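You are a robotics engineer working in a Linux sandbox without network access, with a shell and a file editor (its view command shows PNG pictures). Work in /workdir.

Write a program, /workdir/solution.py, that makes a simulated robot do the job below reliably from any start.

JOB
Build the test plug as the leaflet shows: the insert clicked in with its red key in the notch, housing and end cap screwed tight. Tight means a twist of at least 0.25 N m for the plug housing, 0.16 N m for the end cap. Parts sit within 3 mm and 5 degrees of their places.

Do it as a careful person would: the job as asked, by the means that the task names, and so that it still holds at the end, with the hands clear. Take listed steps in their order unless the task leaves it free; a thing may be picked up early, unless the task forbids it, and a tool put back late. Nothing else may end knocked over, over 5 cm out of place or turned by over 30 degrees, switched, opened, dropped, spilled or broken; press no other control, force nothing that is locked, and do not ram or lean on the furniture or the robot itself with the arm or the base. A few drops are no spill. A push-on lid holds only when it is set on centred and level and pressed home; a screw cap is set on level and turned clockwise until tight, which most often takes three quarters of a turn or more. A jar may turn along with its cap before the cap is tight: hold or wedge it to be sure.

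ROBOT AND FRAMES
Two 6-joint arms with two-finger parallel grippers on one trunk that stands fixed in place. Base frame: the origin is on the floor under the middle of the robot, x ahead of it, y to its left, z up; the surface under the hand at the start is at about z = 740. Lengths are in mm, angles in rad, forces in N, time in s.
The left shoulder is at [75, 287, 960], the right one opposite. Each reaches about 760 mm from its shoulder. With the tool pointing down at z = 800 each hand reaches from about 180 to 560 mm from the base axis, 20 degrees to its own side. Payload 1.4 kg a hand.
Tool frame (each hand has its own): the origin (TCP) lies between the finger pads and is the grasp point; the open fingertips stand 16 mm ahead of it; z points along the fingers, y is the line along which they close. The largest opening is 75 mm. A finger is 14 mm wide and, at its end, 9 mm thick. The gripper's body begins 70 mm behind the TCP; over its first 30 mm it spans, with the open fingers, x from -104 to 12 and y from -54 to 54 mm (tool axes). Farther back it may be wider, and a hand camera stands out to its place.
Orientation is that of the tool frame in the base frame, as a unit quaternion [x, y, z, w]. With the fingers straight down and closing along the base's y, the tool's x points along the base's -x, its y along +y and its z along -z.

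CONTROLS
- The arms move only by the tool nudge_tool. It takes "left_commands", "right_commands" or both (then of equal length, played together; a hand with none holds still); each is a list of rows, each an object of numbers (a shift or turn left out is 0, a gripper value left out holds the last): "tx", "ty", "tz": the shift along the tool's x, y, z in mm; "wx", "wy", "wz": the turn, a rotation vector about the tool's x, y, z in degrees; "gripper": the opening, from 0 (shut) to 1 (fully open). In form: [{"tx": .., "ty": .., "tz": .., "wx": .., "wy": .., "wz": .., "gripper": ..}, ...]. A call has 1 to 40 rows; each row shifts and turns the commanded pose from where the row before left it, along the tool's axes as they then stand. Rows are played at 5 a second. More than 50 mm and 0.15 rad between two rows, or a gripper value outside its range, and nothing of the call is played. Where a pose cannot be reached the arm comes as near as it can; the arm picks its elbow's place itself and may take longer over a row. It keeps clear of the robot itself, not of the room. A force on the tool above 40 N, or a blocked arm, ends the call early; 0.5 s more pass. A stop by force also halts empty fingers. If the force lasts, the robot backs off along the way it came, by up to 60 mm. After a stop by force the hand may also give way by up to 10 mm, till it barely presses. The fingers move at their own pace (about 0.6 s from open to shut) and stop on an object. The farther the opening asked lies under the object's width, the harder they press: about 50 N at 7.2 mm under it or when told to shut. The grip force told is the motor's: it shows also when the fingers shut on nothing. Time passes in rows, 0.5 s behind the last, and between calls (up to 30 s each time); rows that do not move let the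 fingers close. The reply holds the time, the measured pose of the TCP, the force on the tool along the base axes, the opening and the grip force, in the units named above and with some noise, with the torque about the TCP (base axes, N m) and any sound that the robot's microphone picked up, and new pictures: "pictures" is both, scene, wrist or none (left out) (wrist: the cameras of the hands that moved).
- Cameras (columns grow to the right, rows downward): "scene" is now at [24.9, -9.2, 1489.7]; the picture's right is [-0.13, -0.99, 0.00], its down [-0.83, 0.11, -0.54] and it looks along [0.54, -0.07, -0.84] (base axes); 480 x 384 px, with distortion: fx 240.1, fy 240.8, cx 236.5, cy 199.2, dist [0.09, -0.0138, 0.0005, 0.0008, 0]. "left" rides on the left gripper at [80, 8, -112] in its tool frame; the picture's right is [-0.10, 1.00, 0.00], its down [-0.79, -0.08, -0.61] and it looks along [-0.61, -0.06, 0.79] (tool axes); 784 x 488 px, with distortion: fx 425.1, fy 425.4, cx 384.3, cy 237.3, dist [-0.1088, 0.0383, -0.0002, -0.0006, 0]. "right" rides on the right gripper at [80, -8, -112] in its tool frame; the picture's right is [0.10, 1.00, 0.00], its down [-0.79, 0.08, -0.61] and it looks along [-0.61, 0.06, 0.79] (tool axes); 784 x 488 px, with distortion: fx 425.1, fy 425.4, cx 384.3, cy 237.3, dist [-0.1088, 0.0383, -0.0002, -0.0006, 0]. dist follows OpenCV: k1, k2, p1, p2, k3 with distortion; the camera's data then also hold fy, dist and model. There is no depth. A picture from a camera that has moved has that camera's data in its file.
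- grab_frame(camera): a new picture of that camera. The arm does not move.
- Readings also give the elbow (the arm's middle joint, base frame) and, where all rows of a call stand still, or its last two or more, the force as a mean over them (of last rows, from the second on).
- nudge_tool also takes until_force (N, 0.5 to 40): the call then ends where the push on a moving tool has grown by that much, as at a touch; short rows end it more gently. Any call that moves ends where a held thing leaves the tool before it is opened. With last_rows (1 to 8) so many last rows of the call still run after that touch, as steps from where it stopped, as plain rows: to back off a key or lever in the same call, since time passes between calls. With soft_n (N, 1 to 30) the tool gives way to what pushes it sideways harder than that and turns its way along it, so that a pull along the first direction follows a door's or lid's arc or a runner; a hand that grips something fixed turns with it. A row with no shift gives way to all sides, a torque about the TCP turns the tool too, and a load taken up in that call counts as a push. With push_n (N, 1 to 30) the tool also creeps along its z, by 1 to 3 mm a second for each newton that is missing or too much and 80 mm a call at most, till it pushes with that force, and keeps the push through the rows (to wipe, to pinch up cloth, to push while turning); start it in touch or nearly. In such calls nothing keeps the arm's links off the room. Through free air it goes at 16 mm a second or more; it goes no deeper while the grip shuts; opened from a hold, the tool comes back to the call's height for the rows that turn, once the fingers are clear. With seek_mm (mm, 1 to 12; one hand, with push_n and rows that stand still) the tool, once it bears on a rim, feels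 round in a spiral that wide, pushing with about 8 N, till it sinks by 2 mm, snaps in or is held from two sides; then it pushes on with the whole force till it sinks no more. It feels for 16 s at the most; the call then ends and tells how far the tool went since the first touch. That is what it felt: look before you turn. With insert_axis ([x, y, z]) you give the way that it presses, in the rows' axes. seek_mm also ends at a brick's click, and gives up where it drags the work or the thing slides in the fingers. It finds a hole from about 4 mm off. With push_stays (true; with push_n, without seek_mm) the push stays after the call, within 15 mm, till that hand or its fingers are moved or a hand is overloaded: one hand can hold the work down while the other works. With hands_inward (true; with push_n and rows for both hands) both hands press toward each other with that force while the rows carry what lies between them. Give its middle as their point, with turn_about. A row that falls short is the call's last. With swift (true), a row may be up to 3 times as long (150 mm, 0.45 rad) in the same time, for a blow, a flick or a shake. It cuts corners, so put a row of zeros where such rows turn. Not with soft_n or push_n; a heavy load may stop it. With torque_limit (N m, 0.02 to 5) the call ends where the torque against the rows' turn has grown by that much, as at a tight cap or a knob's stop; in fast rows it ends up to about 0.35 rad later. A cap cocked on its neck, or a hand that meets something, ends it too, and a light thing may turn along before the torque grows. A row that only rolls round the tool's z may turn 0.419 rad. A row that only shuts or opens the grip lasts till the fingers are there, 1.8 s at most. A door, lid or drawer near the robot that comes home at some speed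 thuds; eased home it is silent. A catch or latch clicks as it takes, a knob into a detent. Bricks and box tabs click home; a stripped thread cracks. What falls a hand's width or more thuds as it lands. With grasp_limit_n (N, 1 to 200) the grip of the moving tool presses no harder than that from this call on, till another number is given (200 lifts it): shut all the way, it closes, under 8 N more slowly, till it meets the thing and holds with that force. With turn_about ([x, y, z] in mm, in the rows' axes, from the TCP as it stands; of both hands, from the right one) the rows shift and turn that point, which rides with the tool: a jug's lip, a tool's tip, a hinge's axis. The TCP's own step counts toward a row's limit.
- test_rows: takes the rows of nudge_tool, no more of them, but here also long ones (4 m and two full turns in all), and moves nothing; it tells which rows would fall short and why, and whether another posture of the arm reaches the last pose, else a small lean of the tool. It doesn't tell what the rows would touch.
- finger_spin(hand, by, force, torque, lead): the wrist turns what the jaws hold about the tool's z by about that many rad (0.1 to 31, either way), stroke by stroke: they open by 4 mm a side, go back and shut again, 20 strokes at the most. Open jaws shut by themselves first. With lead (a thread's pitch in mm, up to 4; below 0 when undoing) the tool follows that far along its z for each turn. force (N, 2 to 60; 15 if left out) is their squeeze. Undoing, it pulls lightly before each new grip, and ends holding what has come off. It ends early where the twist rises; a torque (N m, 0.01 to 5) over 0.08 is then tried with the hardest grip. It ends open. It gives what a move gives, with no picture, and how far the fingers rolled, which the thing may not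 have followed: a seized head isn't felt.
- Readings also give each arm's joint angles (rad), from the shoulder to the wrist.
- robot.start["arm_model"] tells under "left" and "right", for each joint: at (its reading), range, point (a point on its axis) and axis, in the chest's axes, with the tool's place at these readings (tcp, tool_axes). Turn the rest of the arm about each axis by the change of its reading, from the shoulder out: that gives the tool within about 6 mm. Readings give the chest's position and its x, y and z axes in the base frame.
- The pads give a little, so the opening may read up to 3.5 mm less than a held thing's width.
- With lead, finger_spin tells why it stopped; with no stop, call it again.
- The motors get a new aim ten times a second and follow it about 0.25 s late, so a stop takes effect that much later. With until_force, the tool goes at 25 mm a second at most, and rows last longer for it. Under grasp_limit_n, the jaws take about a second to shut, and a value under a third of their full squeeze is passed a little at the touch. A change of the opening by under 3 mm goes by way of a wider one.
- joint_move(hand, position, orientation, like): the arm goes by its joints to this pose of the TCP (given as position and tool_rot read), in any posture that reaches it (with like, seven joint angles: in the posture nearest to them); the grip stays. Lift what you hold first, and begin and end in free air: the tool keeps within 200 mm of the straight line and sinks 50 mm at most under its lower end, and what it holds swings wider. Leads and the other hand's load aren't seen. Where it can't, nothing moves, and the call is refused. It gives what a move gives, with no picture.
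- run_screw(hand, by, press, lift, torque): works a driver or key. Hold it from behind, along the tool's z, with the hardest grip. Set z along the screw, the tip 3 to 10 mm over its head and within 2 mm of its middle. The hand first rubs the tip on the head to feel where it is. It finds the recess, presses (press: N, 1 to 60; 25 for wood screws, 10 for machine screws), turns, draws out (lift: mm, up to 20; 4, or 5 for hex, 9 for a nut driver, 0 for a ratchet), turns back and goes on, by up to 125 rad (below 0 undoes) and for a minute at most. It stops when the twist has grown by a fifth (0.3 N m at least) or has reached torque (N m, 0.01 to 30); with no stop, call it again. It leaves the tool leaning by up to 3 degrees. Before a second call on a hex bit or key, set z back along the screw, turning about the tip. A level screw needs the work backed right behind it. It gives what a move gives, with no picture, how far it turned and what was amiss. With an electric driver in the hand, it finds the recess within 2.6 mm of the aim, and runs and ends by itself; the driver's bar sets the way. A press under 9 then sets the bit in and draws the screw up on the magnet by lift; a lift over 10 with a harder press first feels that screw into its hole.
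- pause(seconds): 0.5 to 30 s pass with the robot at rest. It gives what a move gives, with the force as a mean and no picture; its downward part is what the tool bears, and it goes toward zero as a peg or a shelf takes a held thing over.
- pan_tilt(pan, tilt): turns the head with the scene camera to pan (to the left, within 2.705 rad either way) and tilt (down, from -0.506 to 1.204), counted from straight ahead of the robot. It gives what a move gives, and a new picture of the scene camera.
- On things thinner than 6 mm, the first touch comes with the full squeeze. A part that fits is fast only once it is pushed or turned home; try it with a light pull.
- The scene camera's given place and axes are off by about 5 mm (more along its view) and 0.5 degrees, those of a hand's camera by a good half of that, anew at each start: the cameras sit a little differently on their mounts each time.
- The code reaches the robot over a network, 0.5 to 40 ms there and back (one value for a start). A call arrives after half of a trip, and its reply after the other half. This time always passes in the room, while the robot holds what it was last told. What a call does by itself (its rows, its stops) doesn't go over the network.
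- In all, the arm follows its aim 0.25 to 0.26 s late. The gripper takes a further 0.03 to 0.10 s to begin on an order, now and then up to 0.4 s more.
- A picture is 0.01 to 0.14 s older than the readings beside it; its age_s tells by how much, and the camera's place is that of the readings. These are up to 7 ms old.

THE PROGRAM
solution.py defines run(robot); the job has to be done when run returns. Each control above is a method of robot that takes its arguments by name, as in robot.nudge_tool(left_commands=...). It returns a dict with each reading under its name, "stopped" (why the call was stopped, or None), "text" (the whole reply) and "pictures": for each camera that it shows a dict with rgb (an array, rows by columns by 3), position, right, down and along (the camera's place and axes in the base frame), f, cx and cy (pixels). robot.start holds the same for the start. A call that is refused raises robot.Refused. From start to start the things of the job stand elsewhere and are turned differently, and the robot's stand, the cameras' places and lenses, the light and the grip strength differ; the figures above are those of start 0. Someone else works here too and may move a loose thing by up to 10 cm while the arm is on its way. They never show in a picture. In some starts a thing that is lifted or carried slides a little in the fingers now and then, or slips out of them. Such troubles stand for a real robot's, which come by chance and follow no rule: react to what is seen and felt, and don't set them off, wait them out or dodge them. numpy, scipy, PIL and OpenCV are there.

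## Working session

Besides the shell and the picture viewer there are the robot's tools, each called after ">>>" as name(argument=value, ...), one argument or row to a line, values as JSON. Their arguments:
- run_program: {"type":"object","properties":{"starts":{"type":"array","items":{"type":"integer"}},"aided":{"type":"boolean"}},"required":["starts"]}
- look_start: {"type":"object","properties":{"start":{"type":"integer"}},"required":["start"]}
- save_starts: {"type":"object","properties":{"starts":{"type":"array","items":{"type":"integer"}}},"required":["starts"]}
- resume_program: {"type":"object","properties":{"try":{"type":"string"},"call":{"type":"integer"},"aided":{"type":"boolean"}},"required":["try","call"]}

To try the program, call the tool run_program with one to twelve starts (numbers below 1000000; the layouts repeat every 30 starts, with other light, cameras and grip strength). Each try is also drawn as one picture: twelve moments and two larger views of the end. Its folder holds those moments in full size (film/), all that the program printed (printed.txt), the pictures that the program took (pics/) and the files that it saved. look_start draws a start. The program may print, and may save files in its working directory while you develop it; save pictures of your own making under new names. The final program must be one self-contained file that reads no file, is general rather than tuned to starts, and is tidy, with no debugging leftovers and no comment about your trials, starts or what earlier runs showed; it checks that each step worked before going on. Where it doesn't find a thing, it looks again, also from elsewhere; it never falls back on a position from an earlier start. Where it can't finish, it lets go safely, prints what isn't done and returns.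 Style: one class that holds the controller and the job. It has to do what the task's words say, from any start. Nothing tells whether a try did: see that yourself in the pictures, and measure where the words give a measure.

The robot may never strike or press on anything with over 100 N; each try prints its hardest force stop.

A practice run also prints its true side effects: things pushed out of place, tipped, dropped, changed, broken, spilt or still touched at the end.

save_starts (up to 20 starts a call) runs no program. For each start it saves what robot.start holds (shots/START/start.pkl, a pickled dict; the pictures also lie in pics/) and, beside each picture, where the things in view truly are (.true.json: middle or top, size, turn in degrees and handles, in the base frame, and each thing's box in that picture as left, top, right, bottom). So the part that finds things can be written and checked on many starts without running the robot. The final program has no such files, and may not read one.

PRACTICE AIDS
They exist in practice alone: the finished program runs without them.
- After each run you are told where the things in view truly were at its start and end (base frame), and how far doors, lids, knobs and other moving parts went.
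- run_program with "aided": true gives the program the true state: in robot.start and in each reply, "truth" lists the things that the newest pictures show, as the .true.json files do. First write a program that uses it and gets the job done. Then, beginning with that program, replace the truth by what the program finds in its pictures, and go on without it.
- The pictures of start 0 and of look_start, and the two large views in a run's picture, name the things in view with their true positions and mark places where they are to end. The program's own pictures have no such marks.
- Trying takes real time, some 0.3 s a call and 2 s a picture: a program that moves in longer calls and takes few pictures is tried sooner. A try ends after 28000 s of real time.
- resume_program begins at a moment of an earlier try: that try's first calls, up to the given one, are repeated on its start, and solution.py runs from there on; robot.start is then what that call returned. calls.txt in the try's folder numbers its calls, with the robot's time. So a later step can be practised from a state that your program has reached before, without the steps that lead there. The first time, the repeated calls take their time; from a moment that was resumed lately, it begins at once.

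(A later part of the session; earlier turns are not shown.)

View /workdir/view/a.png

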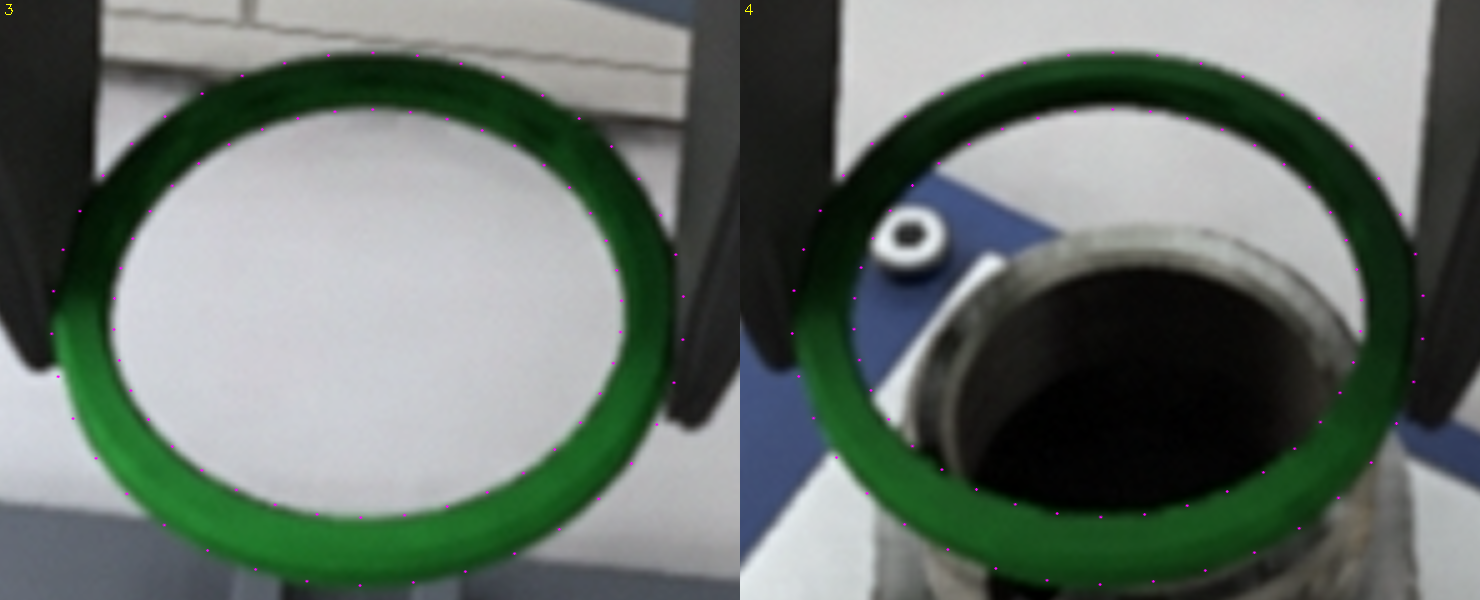

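```bash
cd /workdir; ls dev runs; wc -l dev/*.py
```

```text
dev:
__pycache__
armerr.py
ba0.py
base0.py
exp.py
fing.py
fix.pkl
fixshape.py
geo.py
ins.pkl
kin.py
mont.py
ov.py
parts.py
pv.py
shape.py
st_ring_done.pkl
st_ring_over.pkl
summ.py
t1.py
t2.py
vis.py

runs:
003_start0
004_start0
005_start0
005_start1
005_start2
005_start3
005_start4
005_start5
006_start1
007_start1
008_start1
   20 dev/armerr.py
   42 dev/ba0.py
   64 dev/base0.py
  111 dev/exp.py
   44 dev/fing.py
   41 dev/fixshape.py
   28 dev/geo.py
   29 dev/kin.py
   27 dev/mont.py
   10 dev/ov.py
   36 dev/parts.py
   13 dev/pv.py
   52 dev/shape.py
   15 dev/summ.py
   20 dev/t1.py
   14 dev/t2.py
  376 dev/vis.py
  942 total
```

```bash
cd /workdir; cat dev/vis.py
```

```text
from types import SimpleNamespace

import cv2
import numpy as np
from scipy.ndimage import gaussian_filter1d
from scipy.spatial.transform import Rotation

UP = np.array([0.0, 0.0, 1.0])

# Colour mixes (of red, green, blue) that are higher inside an edge than outside it.
ANY = (0.0, 0.0, 0.0)
BRIGHT = (0.33, 0.34, 0.33)
DARK = (-0.33, -0.34, -0.33)
BLUE = (-1.0, 0.0, 1.0)
NOT_BLUE = (1.0, 0.0, -1.0)
ORANGE = (1.0, 0.0, -1.0)
GREEN = (-0.7, 1.4, -0.7)
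RED = (1.0, -1.0, 0.0)


def frame(position=(0, 0, 0), rotvec=(0, 0, 0)):
    pose = np.eye(4)
    pose[:3, :3] = cv2.Rodrigues(np.array(rotvec, float))[0]
    pose[:3, 3] = position
    return pose


def inverse(pose):
    out = np.eye(4)
    out[:3, :3] = pose[:3, :3].T
    out[:3, 3] = -pose[:3, :3].T @ pose[:3, 3]
    return out


def apply(pose, points):
    return np.asarray(points, float) @ pose[:3, :3].T + pose[:3, 3]


def turn_of(pose):
    return Rotation.from_matrix(pose[:3, :3]).as_rotvec()


def unit(vectors):
    vectors = np.asarray(vectors, float)
    return vectors / np.maximum(np.linalg.norm(vectors, axis=-1, keepdims=True), 1e-9)


def make_view(picture):
    """A picture with its colour cast and brightness evened out, and its camera's data."""
    rgb = picture["rgb"].astype(np.float32)
    sample = rgb[::4, ::4].reshape(-1, 3)
    level = sample.mean(axis=1)
    white = np.median(sample[(level >= np.percentile(level, 60)) & (level <= np.percentile(level, 90))], axis=0)
    pose = frame(picture["position"])
    pose[:3, :3] = Rotation.from_matrix(np.array([picture[k] for k in ("right", "down", "along")]).T).as_matrix()
    return SimpleNamespace(rgb=rgb * (200.0 / np.maximum(white, 20.0)).astype(np.float32), pose=pose,
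                           focal=np.array([picture["f"], picture.get("fy", picture["f"])]),
                           centre=np.array([picture["cx"], picture["cy"]]),
                           dist=np.array(picture.get("dist", np.zeros(5)), float),
                           hidden=np.zeros(rgb.shape[:2], np.uint8))


def project(view, points):
    """Pixels of points that are given in the camera's axes."""
    depth = np.maximum(points[..., 2], 1.0)
    x, y = np.clip(points[..., 0] / depth, -1.5, 1.5), np.clip(points[..., 1] / depth, -1.5, 1.5)
    k1, k2, p1, p2, k3 = view.dist
    r = x * x + y * y
    gain = 1 + r * (k1 + r * (k2 + r * k3))
    bent = np.stack([x * gain + 2 * p1 * x * y + p2 * (r + 2 * x * x),
                     y * gain + p1 * (r + 2 * y * y) + 2 * p2 * x * y], axis=-1)
    return bent * view.focal + view.centre


def rays(view, pixels):
    """Directions of pixels in the camera's axes."""
    pixels = np.asarray(pixels, float)
    out = np.concatenate([(pixels - view.centre) / view.focal, np.ones(pixels.shape[:-1] + (1,))], axis=-1)
    for _ in range(10):
        out[..., :2] += (pixels - project(view, out)) / view.focal
    return out


def sample(image, pixels, border=0, order=cv2.INTER_LINEAR):
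    flat = pixels.reshape(-1, 2).astype(np.float32)
    pad = -len(flat) % 1024
    grid = np.pad(flat, ((0, pad), (0, 0))).reshape(-1, 1024, 2)
    out = cv2.remap(image, grid, None, order, borderMode=cv2.BORDER_CONSTANT, borderValue=(border,) * 4)
    return out.reshape((-1,) + image.shape[2:])[:len(flat)].reshape(pixels.shape[:-1] + image.shape[2:])


# An outline is an array with one row for each edge point:
# place (3), direction along the edge (3), direction out of it (3), colour mix (3), weight (1).

def edge_rows(points, along, outward, colour, weight):
    rows = np.empty((len(points), 13))
    rows[:, 0:3], rows[:, 3:6], rows[:, 6:9], rows[:, 9:12], rows[:, 12] = points, along, outward, colour, weight
    return rows


def line_edge(start, end, outward, colour, weight=1.0, spacing=2.5):
    start, end = np.array(start, float), np.array(end, float)
    count = max(2, int(np.linalg.norm(end - start) / spacing))
    share = (np.arange(count)[:, None] + 0.5) / count
    return edge_rows(start + share * (end - start), unit(end - start), outward, colour, weight)


def box_edge(x0, x1, y0, y1, z, colour, weight=1.0, trim=1.5):
    return np.vstack([line_edge((x0, y0 + trim, z), (x0, y1 - trim, z), (-1, 0, 0), colour, weight),
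                      line_edge((x1, y0 + trim, z), (x1, y1 - trim, z), (1, 0, 0), colour, weight),
                      line_edge((x0 + trim, y0, z), (x1 - trim, y0, z), (0, -1, 0), colour, weight),
                      line_edge((x0 + trim, y1, z), (x1 - trim, y1, z), (0, 1, 0), colour, weight)])


def circle_edge(radius, z, colour, weight=1.0, count=40, centre=(0, 0)):
    angle = (np.arange(count) + 0.5) * 2 * np.pi / count
    out = np.stack([np.cos(angle), np.sin(angle), 0 * angle], axis=1)
    return edge_rows(out * radius + (*centre, z), np.cross(UP, out), out, colour, weight)


def flank_edge(eye, low, high, colour, weight=1.0):
    """The two sides of a cone between (radius, z) pairs, as seen from the eye."""
    slope = (high[0] - low[0]) / (high[1] - low[1])
    cosine = (low[0] + slope * (eye[2] - low[1])) / max(np.hypot(eye[0], eye[1]), 1e-6)
    if abs(cosine) > 0.95:
        return np.empty((0, 13))
    sides = []
    for sign in (-1, 1):
        angle = np.arctan2(eye[1], eye[0]) + sign * np.arccos(cosine)
        out = np.array([np.cos(angle), np.sin(angle), 0.0])
        sides.append(line_edge(out * low[0] + low[1] * UP, out * high[0] + high[1] * UP, out, colour, weight, 2.0))
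    return np.vstack(sides)


def facing(rows, eye):
    """Above 0 where the edge's outer side is turned toward the eye."""
    return np.sum(rows[:, 6:9] * unit((eye - rows[:, :3]) * (1, 1, 0)), axis=1)


def in_sight(rows, eye, solid):
    """The rows that the thing itself does not cover."""
    steps = np.cumsum(np.linspace(0.8, 3.5, 36))[:, None, None]
    return rows[~solid(rows[:, :3] + steps * unit(eye - rows[:, :3])).any(axis=0)]


def in_tube(points, outer, inner=None):
    """Whether points lie in a turned body, whose walls are lists of (radius, z)."""
    radius, z = np.hypot(points[..., 0], points[..., 1]), points[..., 2]
    outer = np.array(outer, float)
    inside = (z > outer[0, 1] + 0.2) & (z < outer[-1, 1] - 0.2) & (radius < np.interp(z, outer[:, 1], outer[:, 0]) - 0.25)
    if inner is not None:
        inner = np.array(inner, float)
        inside &= radius > np.interp(z, inner[:, 1], inner[:, 0]) + 0.25
    return inside


def on_picture(view, pose, rows):
    """Pixels and outward normals of outline rows, for a thing at this pose in the camera's axes."""
    pixels = project(view, apply(pose, rows[:, :3]))
    along = unit(project(view, apply(pose, rows[:, :3] + 0.1 * rows[:, 3:6])) - pixels)
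    normal = along[:, ::-1] * (1, -1)
    outward = project(view, apply(pose, rows[:, :3] + 0.1 * rows[:, 6:9])) - pixels
    return pixels, normal * np.where(np.sum(normal * outward, axis=1) < 0, -1, 1)[:, None]


def contrast(slope, colours):
    """How much a change of colour along the outward normal looks like the edge that is sought."""
    signed = -np.sum(slope * colours, axis=-1)
    plain = np.sqrt(np.mean(slope ** 2, axis=-1))
    return np.where(np.any(colours != 0, axis=-1), np.maximum(signed, 0), plain)


def find_edges(view, pixels, normals, colours, reach):
    """For each point the offset along its normal to the likeliest edge, that edge's strength, and if it is in view."""
    offsets = np.arange(-2 * np.ceil(reach) - 5, 2 * np.ceil(reach) + 5.1) / 2
    across = pixels[:, None] + offsets[None, :, None] * normals[:, None]
    along = normals[:, None, ::-1] * (1, -1)
    profile = sum(sample(view.rgb, across + step * along, order=cv2.INTER_CUBIC) for step in (-1, 0, 1)) / 3
    sharp = np.sqrt(np.mean(gaussian_filter1d(profile, 1.3, axis=1, order=1) ** 2, axis=-1))
    strength = np.minimum(2 * sharp, contrast(5 * gaussian_filter1d(profile, 2.5, axis=1, order=1), colours[:, None]))
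    strength[:, :4] = strength[:, -4:] = 0
    covered = cv2.dilate(sample(view.hidden, across, 1, cv2.INTER_NEAREST), np.ones((1, 7), np.uint8)) > 0
    peak = (sharp >= np.roll(sharp, 1, 1)) & (sharp > np.roll(sharp, -1, 1)) & ~covered
    merit = peak * strength / (strength + 8) * np.exp(-0.5 * (offsets / (0.7 * reach)) ** 2)
    best, index = np.clip(merit.argmax(axis=1), 4, len(offsets) - 5), np.arange(len(pixels))
    before, top, after = (sharp[index, best + step] for step in (-1, 0, 1))
    shift = np.clip(0.5 * (before - after) / np.minimum(before - 2 * top + after, -1e-6), -0.5, 0.5)
    return (offsets[best] + shift / 2, np.where(merit[index, best] > 0, strength[index, best], 0),
            ~covered[:, len(offsets) // 2])


def turned_shape(profile, colour):
    """A turned part. Its profile goes round the section, outside upward: (radius, z, crease colour, weight)."""
    corners = np.array([row[:2] for row in profile], float)
    section = np.zeros((400, 160), np.uint8)
    cv2.fillPoly(section, [np.round((corners + (1, 1)) * 64).astype(np.int32)], 1, shift=4)
    section = cv2.erode(section, np.ones((3, 3), np.uint8)) > 0

    def solid(points):
        column = np.clip(4 * np.hypot(points[..., 0], points[..., 1]) + 4.5, 0, 159).astype(int)
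        return section[np.clip(4 * points[..., 2] + 4.5, 0, 399).astype(int), column]

    return SimpleNamespace(profile=profile, corners=corners, colour=colour, solid=solid,
                           radius=corners[:, 0].max(), height=corners[:, 1].max())


def turned_rows(shape, eye):
    """All circles and flanks of a turned part, with the direction in which each points out of the material."""
    rows, bisectors = [], []
    sides = np.roll(shape.corners, -1, axis=0) - shape.corners
    normals = unit(sides[:, ::-1] * (1, -1))
    for i, (radius, z, colour, weight) in enumerate(shape.profile):
        if weight > 0:
            rows.append(circle_edge(radius, z, colour, weight))
            bisector = unit(normals[i] + normals[i - 1])
            bisectors.append(rows[-1][:, 6:9] * bisector[0] + UP * bisector[1])
        if radius > 0 and sides[i, 1] > 3:
            rows.append(flank_edge(eye, shape.corners[i], shape.corners[i] + sides[i], ANY))
            bisectors.append(rows[-1][:, 6:9])
    return np.vstack(rows), np.vstack(bisectors)


def turned_outline(shape, eye, mask=False):
    rows, bisectors = turned_rows(shape, eye)
    toward = unit(eye - rows[:, :3])
    steps = np.cumsum(np.linspace(0.6, 3.0, 36))[:, None, None]
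    seen = ~shape.solid(rows[:, :3] + steps * toward).any(axis=0)
    free = ~shape.solid(rows[:, :3] + 0.5 * bisectors - steps * toward).any(axis=0)
    free &= np.sum(bisectors * rows[:, 6:9], axis=1) > 0
    rows[free, 6:9], rows[free, 9:12], rows[free, 12] = bisectors[free], shape.colour, 1.0
    return (rows, seen) if mask else rows[seen]


def slopes(view, blur):
    smooth = cv2.GaussianBlur(view.rgb, (0, 0), blur)
    clear = (cv2.dilate(view.hidden, np.ones((5, 5), np.uint8)) == 0)[..., None] * np.float32(blur / 8)
    return cv2.Sobel(smooth, -1, 1, 0) * clear, cv2.Sobel(smooth, -1, 0, 1) * clear


def match_shifts(view, pose, rows, shifts, gradient):
    """How well the outline matches the picture when the thing is shifted (camera's axes) by each of shifts."""
    _, normals = on_picture(view, pose, rows)
    pixels = project(view, apply(pose, rows[:, :3]) + shifts[:, None])
    right, down = (sample(image, pixels) for image in gradient)
    nx, ny = (normals[:, i, None].astype(np.float32) for i in (0, 1))
    colours = rows[:, 9:12].astype(np.float32)
    strength = np.maximum(contrast(right * nx + down * ny, colours)
                          - np.sqrt(np.mean((down * nx - right * ny) ** 2, axis=-1)), 0)
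    return strength / (strength + 5) @ rows[:, 12] / rows[:, 12].sum()


def fit(view, outline, pose, sigma, prior=None, reaches=(6, 4, 3, 2, 1.5, 1.5), pivot=(0, 0, 0)):
    """Moves a thing's pose (camera's axes) till its outline lies on the picture's edges.

    sigma tells how far the pivot may shift, and the thing turn, from prior, along the thing's own axes.
    The result holds the pose, the share of the outline that was found, and the share that was in view.
    """
    to_pivot = frame(pivot)
    prior = (pose if prior is None else prior) @ to_pivot
    stiffness = 1 / np.array(sigma, float) ** 2
    for reach in reaches:
        rows = outline(inverse(pose)[:3, 3])
        pixels, normals = on_picture(view, pose, rows)
        offset, strength, shown = find_edges(view, pixels, normals, rows[:, 9:12], reach)
        local = rows[:, :3] - pivot
        moves = [np.broadcast_to(axis, local.shape) for axis in np.eye(3)] + [np.cross(axis, local) for axis in np.eye(3)]
        moved = project(view, apply(pose, rows[:, :3] + 1e-4 * np.array(moves)))
        jacobian = np.sum((moved - pixels) * normals, axis=-1).T / 1e-4
        gap = inverse(pose @ to_pivot) @ prior
        pull = stiffness * np.r_[gap[:3, 3], turn_of(gap)]
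        step = np.zeros(6)
        for _ in range(3):
            weight = (rows[:, 12] * shown * strength / (strength + 5) / max(0.7, 0.4 * reach) ** 2
                      / (1 + ((offset - jacobian @ step) / (0.4 * reach)) ** 2) ** 2)
            information = jacobian.T @ (jacobian * weight[:, None]) + np.diag(stiffness)
            step = np.linalg.solve(information, jacobian.T @ (weight * offset) + pull)
        pose = pose @ to_pivot @ frame(step[:3], step[3:]) @ inverse(to_pivot)
    found = strength / (strength + 2) * np.exp(-0.5 * ((offset - jacobian @ step) / 0.9) ** 2)
    seen = np.sum(rows[:, 12] * shown)
    return SimpleNamespace(pose=pose, score=np.sum(rows[:, 12] * shown * found) / max(seen, 1e-6),
                           share=seen / rows[:, 12].sum(), spread=np.sqrt(np.diag(np.linalg.inv(information))))


FINGER_TIP, FINGER_HEEL, FINGER_ROOT = (5.2, 0.15, 16.0), (-5.3, 0.1, 15.8), (-43.8, 0.4, -27.7)
FINGER_NAIL, FINGER_KNEE = (6.2, 2.6, 16.0), (6.0, 7.7, -11.6)


def finger_points(points, side, opening):
    return (np.array(points) + (0, opening / 2, 0)) * (1, side, 1)


def finger_outline(opening):
    rows = []
    for side in (-1, 1):
        tip, heel, root, nail, knee = finger_points(
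            [FINGER_TIP, FINGER_HEEL, FINGER_ROOT, FINGER_NAIL, FINGER_KNEE], side, opening)
        for start, end, first, last, count, outward in ((tip, heel, 0.2, 0.8, 4, (0, -side, 0)),
                                                        (heel, root, 0.05, 0.4, 10, (0, -side, 0)),
                                                        (nail, knee, 0.1, 0.9, 16, (0, side, 0)),
                                                        (tip, nail, 0.3, 0.7, 3, (1, 0, 0))):
            points = start + np.linspace(first, last, count)[:, None] * (end - start)
            rows.append(edge_rows(points, unit(end - start), outward, DARK, 1.0))
    return np.vstack(rows)


def grid_of(xs, ys, zs):
    return np.stack(np.meshgrid(xs, ys, zs), axis=-1).reshape(-1, 3)


def find_mount(view, mount, opening):
    """The hand camera's true place in the tool's axes, from where the fingertips stand in its picture."""
    rows, tool = finger_outline(opening), inverse(mount)
    shifts = grid_of(np.arange(-9, 9.1, 0.5), np.arange(-9, 9.1, 0.5), np.arange(-9, 9.1, 3))
    first = frame(shifts[match_shifts(view, tool, rows, shifts, slopes(view, 1.5)).argmax()]) @ tool
    result = fit(view, lambda eye: rows, first, (3, 3, 3, 0.005, 0.005, 0.005), tool, (4, 3, 2, 1.5, 1.5))
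    return inverse(result.pose), result.score


def hide(view, points, margin):
    """Marks the convex hull of points (camera's axes) as covered."""
    hull = cv2.convexHull(np.round(project(view, points)).astype(np.int32))
    cv2.fillConvexPoly(view.hidden, hull, 1)
    cv2.polylines(view.hidden, [hull], True, 1, 2 * margin + 1)


def hide_gripper(view, mount, opening):
    for side in (-1, 1):
        for points in ([FINGER_TIP, FINGER_HEEL, FINGER_NAIL, FINGER_KNEE, FINGER_ROOT],
                       [FINGER_KNEE, FINGER_ROOT, (8, 25, -53), (8, 25, -70), (-60, 0, -60), (6, 0, -70)]):
            hide(view, apply(inverse(mount), finger_points(points, side, opening)), 2)
    hide(view, apply(inverse(mount), grid_of((9, -40), (-62, 62), (-59, -72))), 2)


PLATE, BLOCK, FLANGE, RIM = 8.0, 32.4, 58.7, 71.8


def fixture_solid(points):
    radius, z = np.hypot(points[..., 0], points[..., 1]), points[..., 2]
    block = (np.abs(points[..., 0]) < 30.3) & (np.abs(points[..., 1]) < 37) & (z < BLOCK - 0.4)
    return block | (radius < 21) & (z < FLANGE - 0.3) | (radius < 16.6) & (radius > 13.9) & (z < RIM - 0.3)


def fixture_outline(eye, built=0):
    """The fixture's edges; built is the height up to which the plug stands on it."""
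    top, low = (box_edge(-49.85, 49.85, -65, 65, z, BLUE, weight, 4) for z, weight in ((PLATE, 1), (PLATE - 4.2, 0.15)))
    block = box_edge(-29.9, 29.9, -36.2, 36.2, BLOCK, NOT_BLUE, 0.7, 2)
    rows = [top[facing(top, eye) < 0], low[facing(low, eye) > 0], block[facing(block, eye) < 0],
            box_edge(34.2, 46.5, -28.6, 28.6, PLATE, BRIGHT)]
    rows += [circle_edge(1.96, 12.45, DARK, 1.5, 8, (x, y)) for x in (-38.3, 38.3) for y in (-53.5, 53.5)]
    rows += [line_edge((22, side * 2.5, BLOCK), (28.5, side * 2.5, BLOCK), (0, side, 0), RED, 1, 1.5) for side in (-1, 1)]
    if not built:
        rows += [circle_edge(13.6, RIM, DARK), circle_edge(16.8, RIM, ANY, 0.3)]
        return in_sight(np.vstack(rows), eye, fixture_solid)
    return in_sight(np.vstack(rows), eye, lambda points: fixture_solid(points) | (
        (np.hypot(points[..., 0], points[..., 1]) < 22) & (points[..., 2] < built) & (points[..., 2] > BLOCK + 10)))


def ring_outline(eye):
    middle = circle_edge(19.0, 2.0, GREEN)
    across = unit(np.cross(middle[:, 3:6], eye - middle[:, :3]))
    return np.vstack([edge_rows(middle[:, :3] + side * 2.0 * across, middle[:, 3:6], side * across, GREEN, 1.0)
                      for side in (-1, 1)])


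SHAPES = {
    "insert": turned_shape([(-1, 0, ANY, 0), (13, 0, ANY, 0.5), (13, 37.5, ANY, 0.5), (9.25, 37.5, ANY, 0.3),
                            (9.25, 42.8, ANY, 0.5), (-1, 42.8, ANY, 0)], BLUE),
    "sleeve": turned_shape([(9.9, 0, DARK, 0.4), (12.5, 0, ANY, 0.5), (12.5, 22, BRIGHT, 1), (9.9, 22, DARK, 1.5)], ANY),
    "housing": turned_shape([(17, 0, ANY, 0), (21, 0, ANY, 0.5), (21, 32.6, ANY, 0), (17, 50, ANY, 1), (12.4, 50, ANY, 0),
                             (12.4, 62, ANY, 1), (9, 62, DARK, 1.5), (9, 46, ANY, 0)], ANY),
    "cap": turned_shape([(-1, 0, ANY, 0), (17, 0, ANY, 0.5), (17, 16, ANY, 0.3), (15.3, 20, ANY, 0.7), (-1, 20, ANY, 0)], ORANGE),
}


def outline_of(name):
    return ring_outline if name == "ring" else lambda eye: turned_outline(SHAPES[name], eye)
```

```bash
cd /workdir; cat dev/exp.py; cat dev/kin.py; cat solution.py
```

```text
import sys;sys.path.insert(0,'/workdir/dev')
from shape import *
from kin import Arm
DOWN=np.diag([-1.,1,-1,1])
MOUNT={'left':frame([79.92,7.87,-112.06],[-0.496,-0.5474,1.6015]),'right':frame([80.08,-7.96,-111.48],[-0.5335,-0.4835,1.4155])}
rad=np.radians
def orient(p,az,tilt=0): return frame(p,[0,0,rad(az)])@frame(rotvec=[0,-rad(tilt),0])@DOWN
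def desc(T): return '%s tilt %s'%(T[:3,3],np.degrees(T[:2,2]))
LOG=open('out.txt','a') if 'runs' in __import__('os').getcwd() else None
def log(*a): print(*a,file=LOG,flush=True)
class X:
    def __init__(s,robot,start,F):
        s.r=robot;s.last=robot.start;d=pickle.load(open(f'/workdir/shots/{start}/start.pkl','rb'));s.d=d
        s.arm={h:Arm(d['arm_model'][h],np.array([0,0,960.]),np.eye(3)) for h in MOUNT}
        s.mount={h:find_mount(make_view(d['pictures'][h]),MOUNT[h],d[h+'_gripper_width'])[0] for h in MOUNT}
        s.E={h:np.eye(4) for h in MOUNT};s.off={h:np.zeros(3) for h in MOUNT};s.F=F;s.pics=[];s.n=0
    def read(s,h): return toolpose(s.last,h)
    def tool(s,h):
        T=s.read(h);p=T[:3,3]+s.off[h];T=s.E[h]@T;T[:3,3]=p;return T
    def toread(s,h,T):
        p=T[:3,3]-s.off[h];T=inverse(s.E[h])@T;T[:3,3]=p;return T
    def q(s,h): return np.array(s.last[h+'_joint angles'])[[0,1,3,4,5,6]]
    def call(s,name,**kw):
        s.last=getattr(s.r,name)(**kw);s.n+=1;return s.last
    def extra(s): return [l for l in s.last['text'].split('\n') if not any(l.startswith(k) for k in('t:','left_','right_','chest','head','left joints','right joints'))]
    def play(s,h,P,grip=None,still=0,**kw):
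        rows=[]
        for a,b in zip(P,P[1:]):
            D=inverse(a)@b;rows.append(dict(zip(('tx','ty','tz','wx','wy','wz'),map(float,np.r_[D[:3,3],np.degrees(turn_of(D))]))))
        rows+=[{} for _ in range(still)]
        if grip is not None: rows[0]['gripper']=grip/75
        s.call('nudge_tool',**{h+'_commands':rows},**kw)
        if s.extra(): log('   !',s.n,s.extra())
    def go(s,h,T,**kw):
        a=s.arm[h];T=s.toread(h,T);q0=s.q(h);q1,e=a.ik(T[:3,3],T[:3,:3],q0,margin=0.03)
        if e>1: log('UNREACH',h,T[:3,3],e,q1)
        for n in range(1,41):
            P=[]
            for k in range(n+1):
                p,R=a.fk(q0+(q1-q0)*k/n)[:2];M=frame(p);M[:3,:3]=R;P.append(M)
            if all(np.linalg.norm(b[:3,3]-a_[:3,3])<42 and np.linalg.norm(turn_of(inverse(a_)@b))<0.13 for a_,b in zip(P,P[1:])): break
        s.play(h,P,**kw)
    def lin(s,h,T,step=20,gain=1,**kw):
        A=s.read(h);T=s.toread(h,T);d=(T[:3,3]-A[:3,3])*gain;w=turn_of(inverse(A)@T)*gain
        n=max(1,int(np.ceil(max(np.linalg.norm(d)/step,np.linalg.norm(w)/.1))))
        s.play(h,[frame(d*k/n)@A@frame(rotvec=w*k/n) for k in range(n+1)],**kw)
    def settle(s,h,T,tol=0.6,ztol=1.5,gain=.6,n=12):
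        for i in range(n):
            e=s.tool(h)[:3,3]-T[:3,3]
            if np.hypot(*e[:2])<tol and abs(e[2])<ztol:break
            s.lin(h,T,gain=gain)
        log('   settle',i,s.tool(h)[:3,3]-T[:3,3])
    def grip(s,h,w,force=None,rows=6):
        s.play(h,[],grip=w,still=rows,**({'grasp_limit_n':force} if force else {}));log('   grip',s.last[h+'_gripper_width'],s.last[h+'_grip_force'])
    def snap(s,h,name=None):
        r=s.r.grab_frame(camera=h);s.n+=1;s.truth={t['name']:t for t in r.get('truth',[])}
        s.pics.append(dict(name=name,h=h,pic=r['pictures'][h],last={k:v for k,v in s.last.items() if k!='pictures'},truth=r.get('truth')));pickle.dump(s.pics,open('pics.pkl','wb'))
        v=make_view(r['pictures'][h]);hide_gripper(v,s.mount[h],s.last[h+'_gripper_width']);s.v=v;s.im=None;return v
    def mark(s,r,ol):
        s.im=draw(s.v,r.pose,ol(inverse(r.pose)[:3,3]),s.im,2);cv2.imwrite('ov%02d.png'%(len(s.pics)-1),s.im[...,::-1])
    def cam(s,h): return s.tool(h)@s.mount[h]
    def fixture(s,h,v,built=0,span=25):
        ol=lambda eye:fixture_outline(eye,built)
        M=inverse(s.cam(h))@s.F;rows=ol(inverse(M)[:3,3]);g=np.arange(-span,span+.1,1.5);D=grid_of(g,g,[-10,0,10] if span>10 else [0])@M[:3,:3].T
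        M=frame(D[match_shifts(v,M,rows,D,slopes(v,3)).argmax()])@M
        r=fit(v,ol,M,[20,20,20,.1,.1,.1],reaches=(12,8,6,4,3,2,1.5,1.5),pivot=(0,0,RIM));s.mark(r,ol)
        T=s.F@inverse(r.pose)@inverse(s.mount[h]);A=s.read(h);s.off[h]=T[:3,3]-A[:3,3];s.E[h]=frame(rotvec=turn_of(T@inverse(A)))
        log('   fixture %.2f %.2f'%(r.score,r.share),s.off[h],np.degrees(turn_of(s.E[h])))
    def find(s,h,v,name,W,span=20,sig=(15,15,15,.05,.05,.001)):
        ol=outline_of(name);M=inverse(s.cam(h))@W;rows=ol(inverse(M)[:3,3]);g=np.arange(-span,span+.1,.7);D=grid_of(g,g,[-6,0,6] if span>8 else [-3,0,3])@M[:3,:3].T
        M2=frame(D[match_shifts(v,M,rows,D,slopes(v,1.5)).argmax()])@M
        r=fit(v,ol,M2,sig,M,pivot=(0,0,15));s.mark(r,ol);W=s.cam(h)@r.pose
        log('   find',name,'%.2f %.2f'%(r.score,r.share),desc(W),r.spread*[1,1,1,57,57,57]);return W
    def hidepart(s,h,v,name,W):
        R,H=(21,4) if name=='ring' else (SHAPES[name].radius,SHAPES[name].height)
        hide(v,apply(inverse(s.cam(h))@W,np.vstack([circle_edge(R,z,ANY)[:,:3] for z in(0,H)])),3)
    def tr(s,name):
        t=s.truth.get(name);log('   TRUTH',name,t and (t['centre'],t['yaw'],t['tilt']))
    def state(s,h,tag=''): log(tag,'n',s.n,desc(s.tool(h)),'F',s.last[h+'_ft_force'],'M',s.last[h+'_moment'],'w',s.last[h+'_gripper_width'])
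    def park(s,h):
        a=s.arm[h];q=s.q(h).copy();q[1:]=[-0.25,1.75,1.25,1.57,0]
        for q0 in(q[0],-1.):
            q[0]=q0;p,R=a.fk(q)[:2];M=frame(p);M[:3,:3]=R;s.go(h,M)
    def save(s,tag): pickle.dump((s.E,s.off,getattr(s,'G',None)),open(f'/workdir/dev/st_{tag}.pkl','wb'));log('SAVE',tag,'call',s.n)
    def load(s,tag): s.E,s.off,s.G=pickle.load(open(f'/workdir/dev/st_{tag}.pkl','rb'))
def up(T,d): return frame([0,0,d])@T
def seat(s,h,name,z,az,built=0,hover=8):
    "hover held part over fixture, measure, align"
    W=s.F@frame([0,0,z])
    for it in range(2):
        cur=s.tool(h)@s.G
        # keep tool azimuth az, part upright
        T=orient([0,0,0],az,s.tilt);ax=(T@s.G)[:3,2];T=frame(rotvec=np.cross(ax,UP))@T
        T[:3,3]=W[:3,3]-(T@s.G)[:3,3]
        if it==0: s.go(h,up(T,hover+35));s.lin(h,up(T,hover))
        else: s.lin(h,up(T,hover))
        v=s.snap(h,name+'_over');P=s.find(h,v,name,s.tool(h)@s.G,4,(3,3,3,.05,.05,.001));s.G=inverse(s.tool(h))@P
        s.hidepart(h,v,name,P);s.fixture(h,v,built,8);log('   part in fixture',desc(inverse(s.F)@s.tool(h)@s.G),'G',desc(s.G))
    T=orient([0,0,0],az,s.tilt);ax=(T@s.G)[:3,2];T=frame(rotvec=np.cross(ax,UP))@T;T[:3,3]=W[:3,3]-(T@s.G)[:3,3]
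    return T
def pick(s,h,name,W,az,zg,width,force,tilt=0):
    s.tilt=tilt
    T=orient(W[:3,3]+zg*UP,az,tilt)
    s.go(h,up(T,110),grip=width);s.lin(h,up(T,45)@frame([-10,0,0]))
    v=s.snap(h,name+'_table');W=s.find(h,v,name,W)
    G0=orient([0,0,zg],az,tilt);Wz=frame(W[:3,3],np.cross(UP,W[:3,2]));T=Wz@G0
    s.lin(h,up(T,15));s.settle(h,up(T,15),1,3);s.lin(h,T,step=5);s.settle(h,T,1,1)
    v=s.snap(h,name+'_between');W=s.find(h,v,name,W,6)
    s.grip(h,0,force,8);s.G=inverse(s.tool(h))@W
    s.lin(h,up(s.tool(h),30),step=10);s.lin(h,up(s.tool(h),70))
    v=s.snap(h,name+'_held');P=s.find(h,v,name,s.tool(h)@s.G,4,(3,3,3,.05,.05,.001));log('   G',desc(s.G));s.G=inverse(s.tool(h))@P;log('   G',desc(s.G))
import numpy as np
from scipy.spatial.transform import Rotation as Rot
class Arm:
    def __init__(s,m,chest_p,chest_R):
        s.idx=[0,1,3,4,5,6]
        s.at=np.array(m['at'])[s.idx]; s.rng=np.array(m['range'])[s.idx]
        s.pt=np.array(m['point'])[s.idx]@chest_R.T+chest_p
        ax=np.array(m['axis'])[s.idx]@chest_R.T; s.ax=ax/np.linalg.norm(ax,axis=1)[:,None]
        s.tcp=chest_R@np.array(m['tcp'])+chest_p
        s.R0=Rot.from_matrix(chest_R@np.array(m['tool_axes']).T).as_matrix()
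    def fk(s,q):
        R=np.eye(3);t=np.zeros(3);P=[];A=[]
        for i in range(6):
            P.append(R@s.pt[i]+t);A.append(R@s.ax[i])
            a=s.ax[i];K=np.array([[0,-a[2],a[1]],[a[2],0,-a[0]],[-a[1],a[0],0]]);d=q[i]-s.at[i]
            Ri=np.eye(3)+np.sin(d)*K+(1-np.cos(d))*K@K
            t=R@(s.pt[i]-Ri@s.pt[i])+t;R=R@Ri
        return R@s.tcp+t,R@s.R0,np.array(P),np.array(A)
    def ik(s,p,R,q0,n=60,margin=0.0):
        q=np.array(q0,float)
        for _ in range(n):
            pp,RR,P,A=s.fk(q)
            e=np.r_[p-pp,200*Rot.from_matrix(R@RR.T).as_rotvec()]
            if np.linalg.norm(e)<0.05:break
            J=np.vstack([np.cross(A,pp-P).T,200*A.T])
            dq=J.T@np.linalg.solve(J@J.T+100*np.eye(6),e)
            dq*=min(1,0.4/np.abs(dq).max())
            q=np.clip(q+dq,s.rng[:,0]+margin,s.rng[:,1]-margin)
        return q,np.linalg.norm(e)
exec(open('/workdir/dev/exp.py').read())
def run(robot):
    s=X(robot,1,frame([318.5,-35.7,742],[0,0,rad(135)]))
    s.park('left');h='right'
    s.go(h,orient([318,-36,900],0));s.fixture(h,s.snap(h,'fix'))
    pick(s,h,'ring',frame([422,-170,755]),-47,2+11,60,10)
    s.tr('sealing ring')
    T=seat(s,h,'ring',RIM,-20);s.tr('sealing ring')
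    s.settle(h,up(T,4));s.save('ring_over')
    s.lin(h,up(T,-8),step=2);s.state(h,'down');s.snap(h,'ring_down');s.tr('sealing ring')
    s.grip(h,55);s.snap(h,'ring_rel');s.tr('sealing ring')
    s.lin(h,up(T,60));s.fixture(h,s.snap(h,'ring_done'));s.tr('sealing ring');s.find(h,s.v,'ring',s.F@frame([0,0,FLANGE]),3)
    s.save('ring_done')
```

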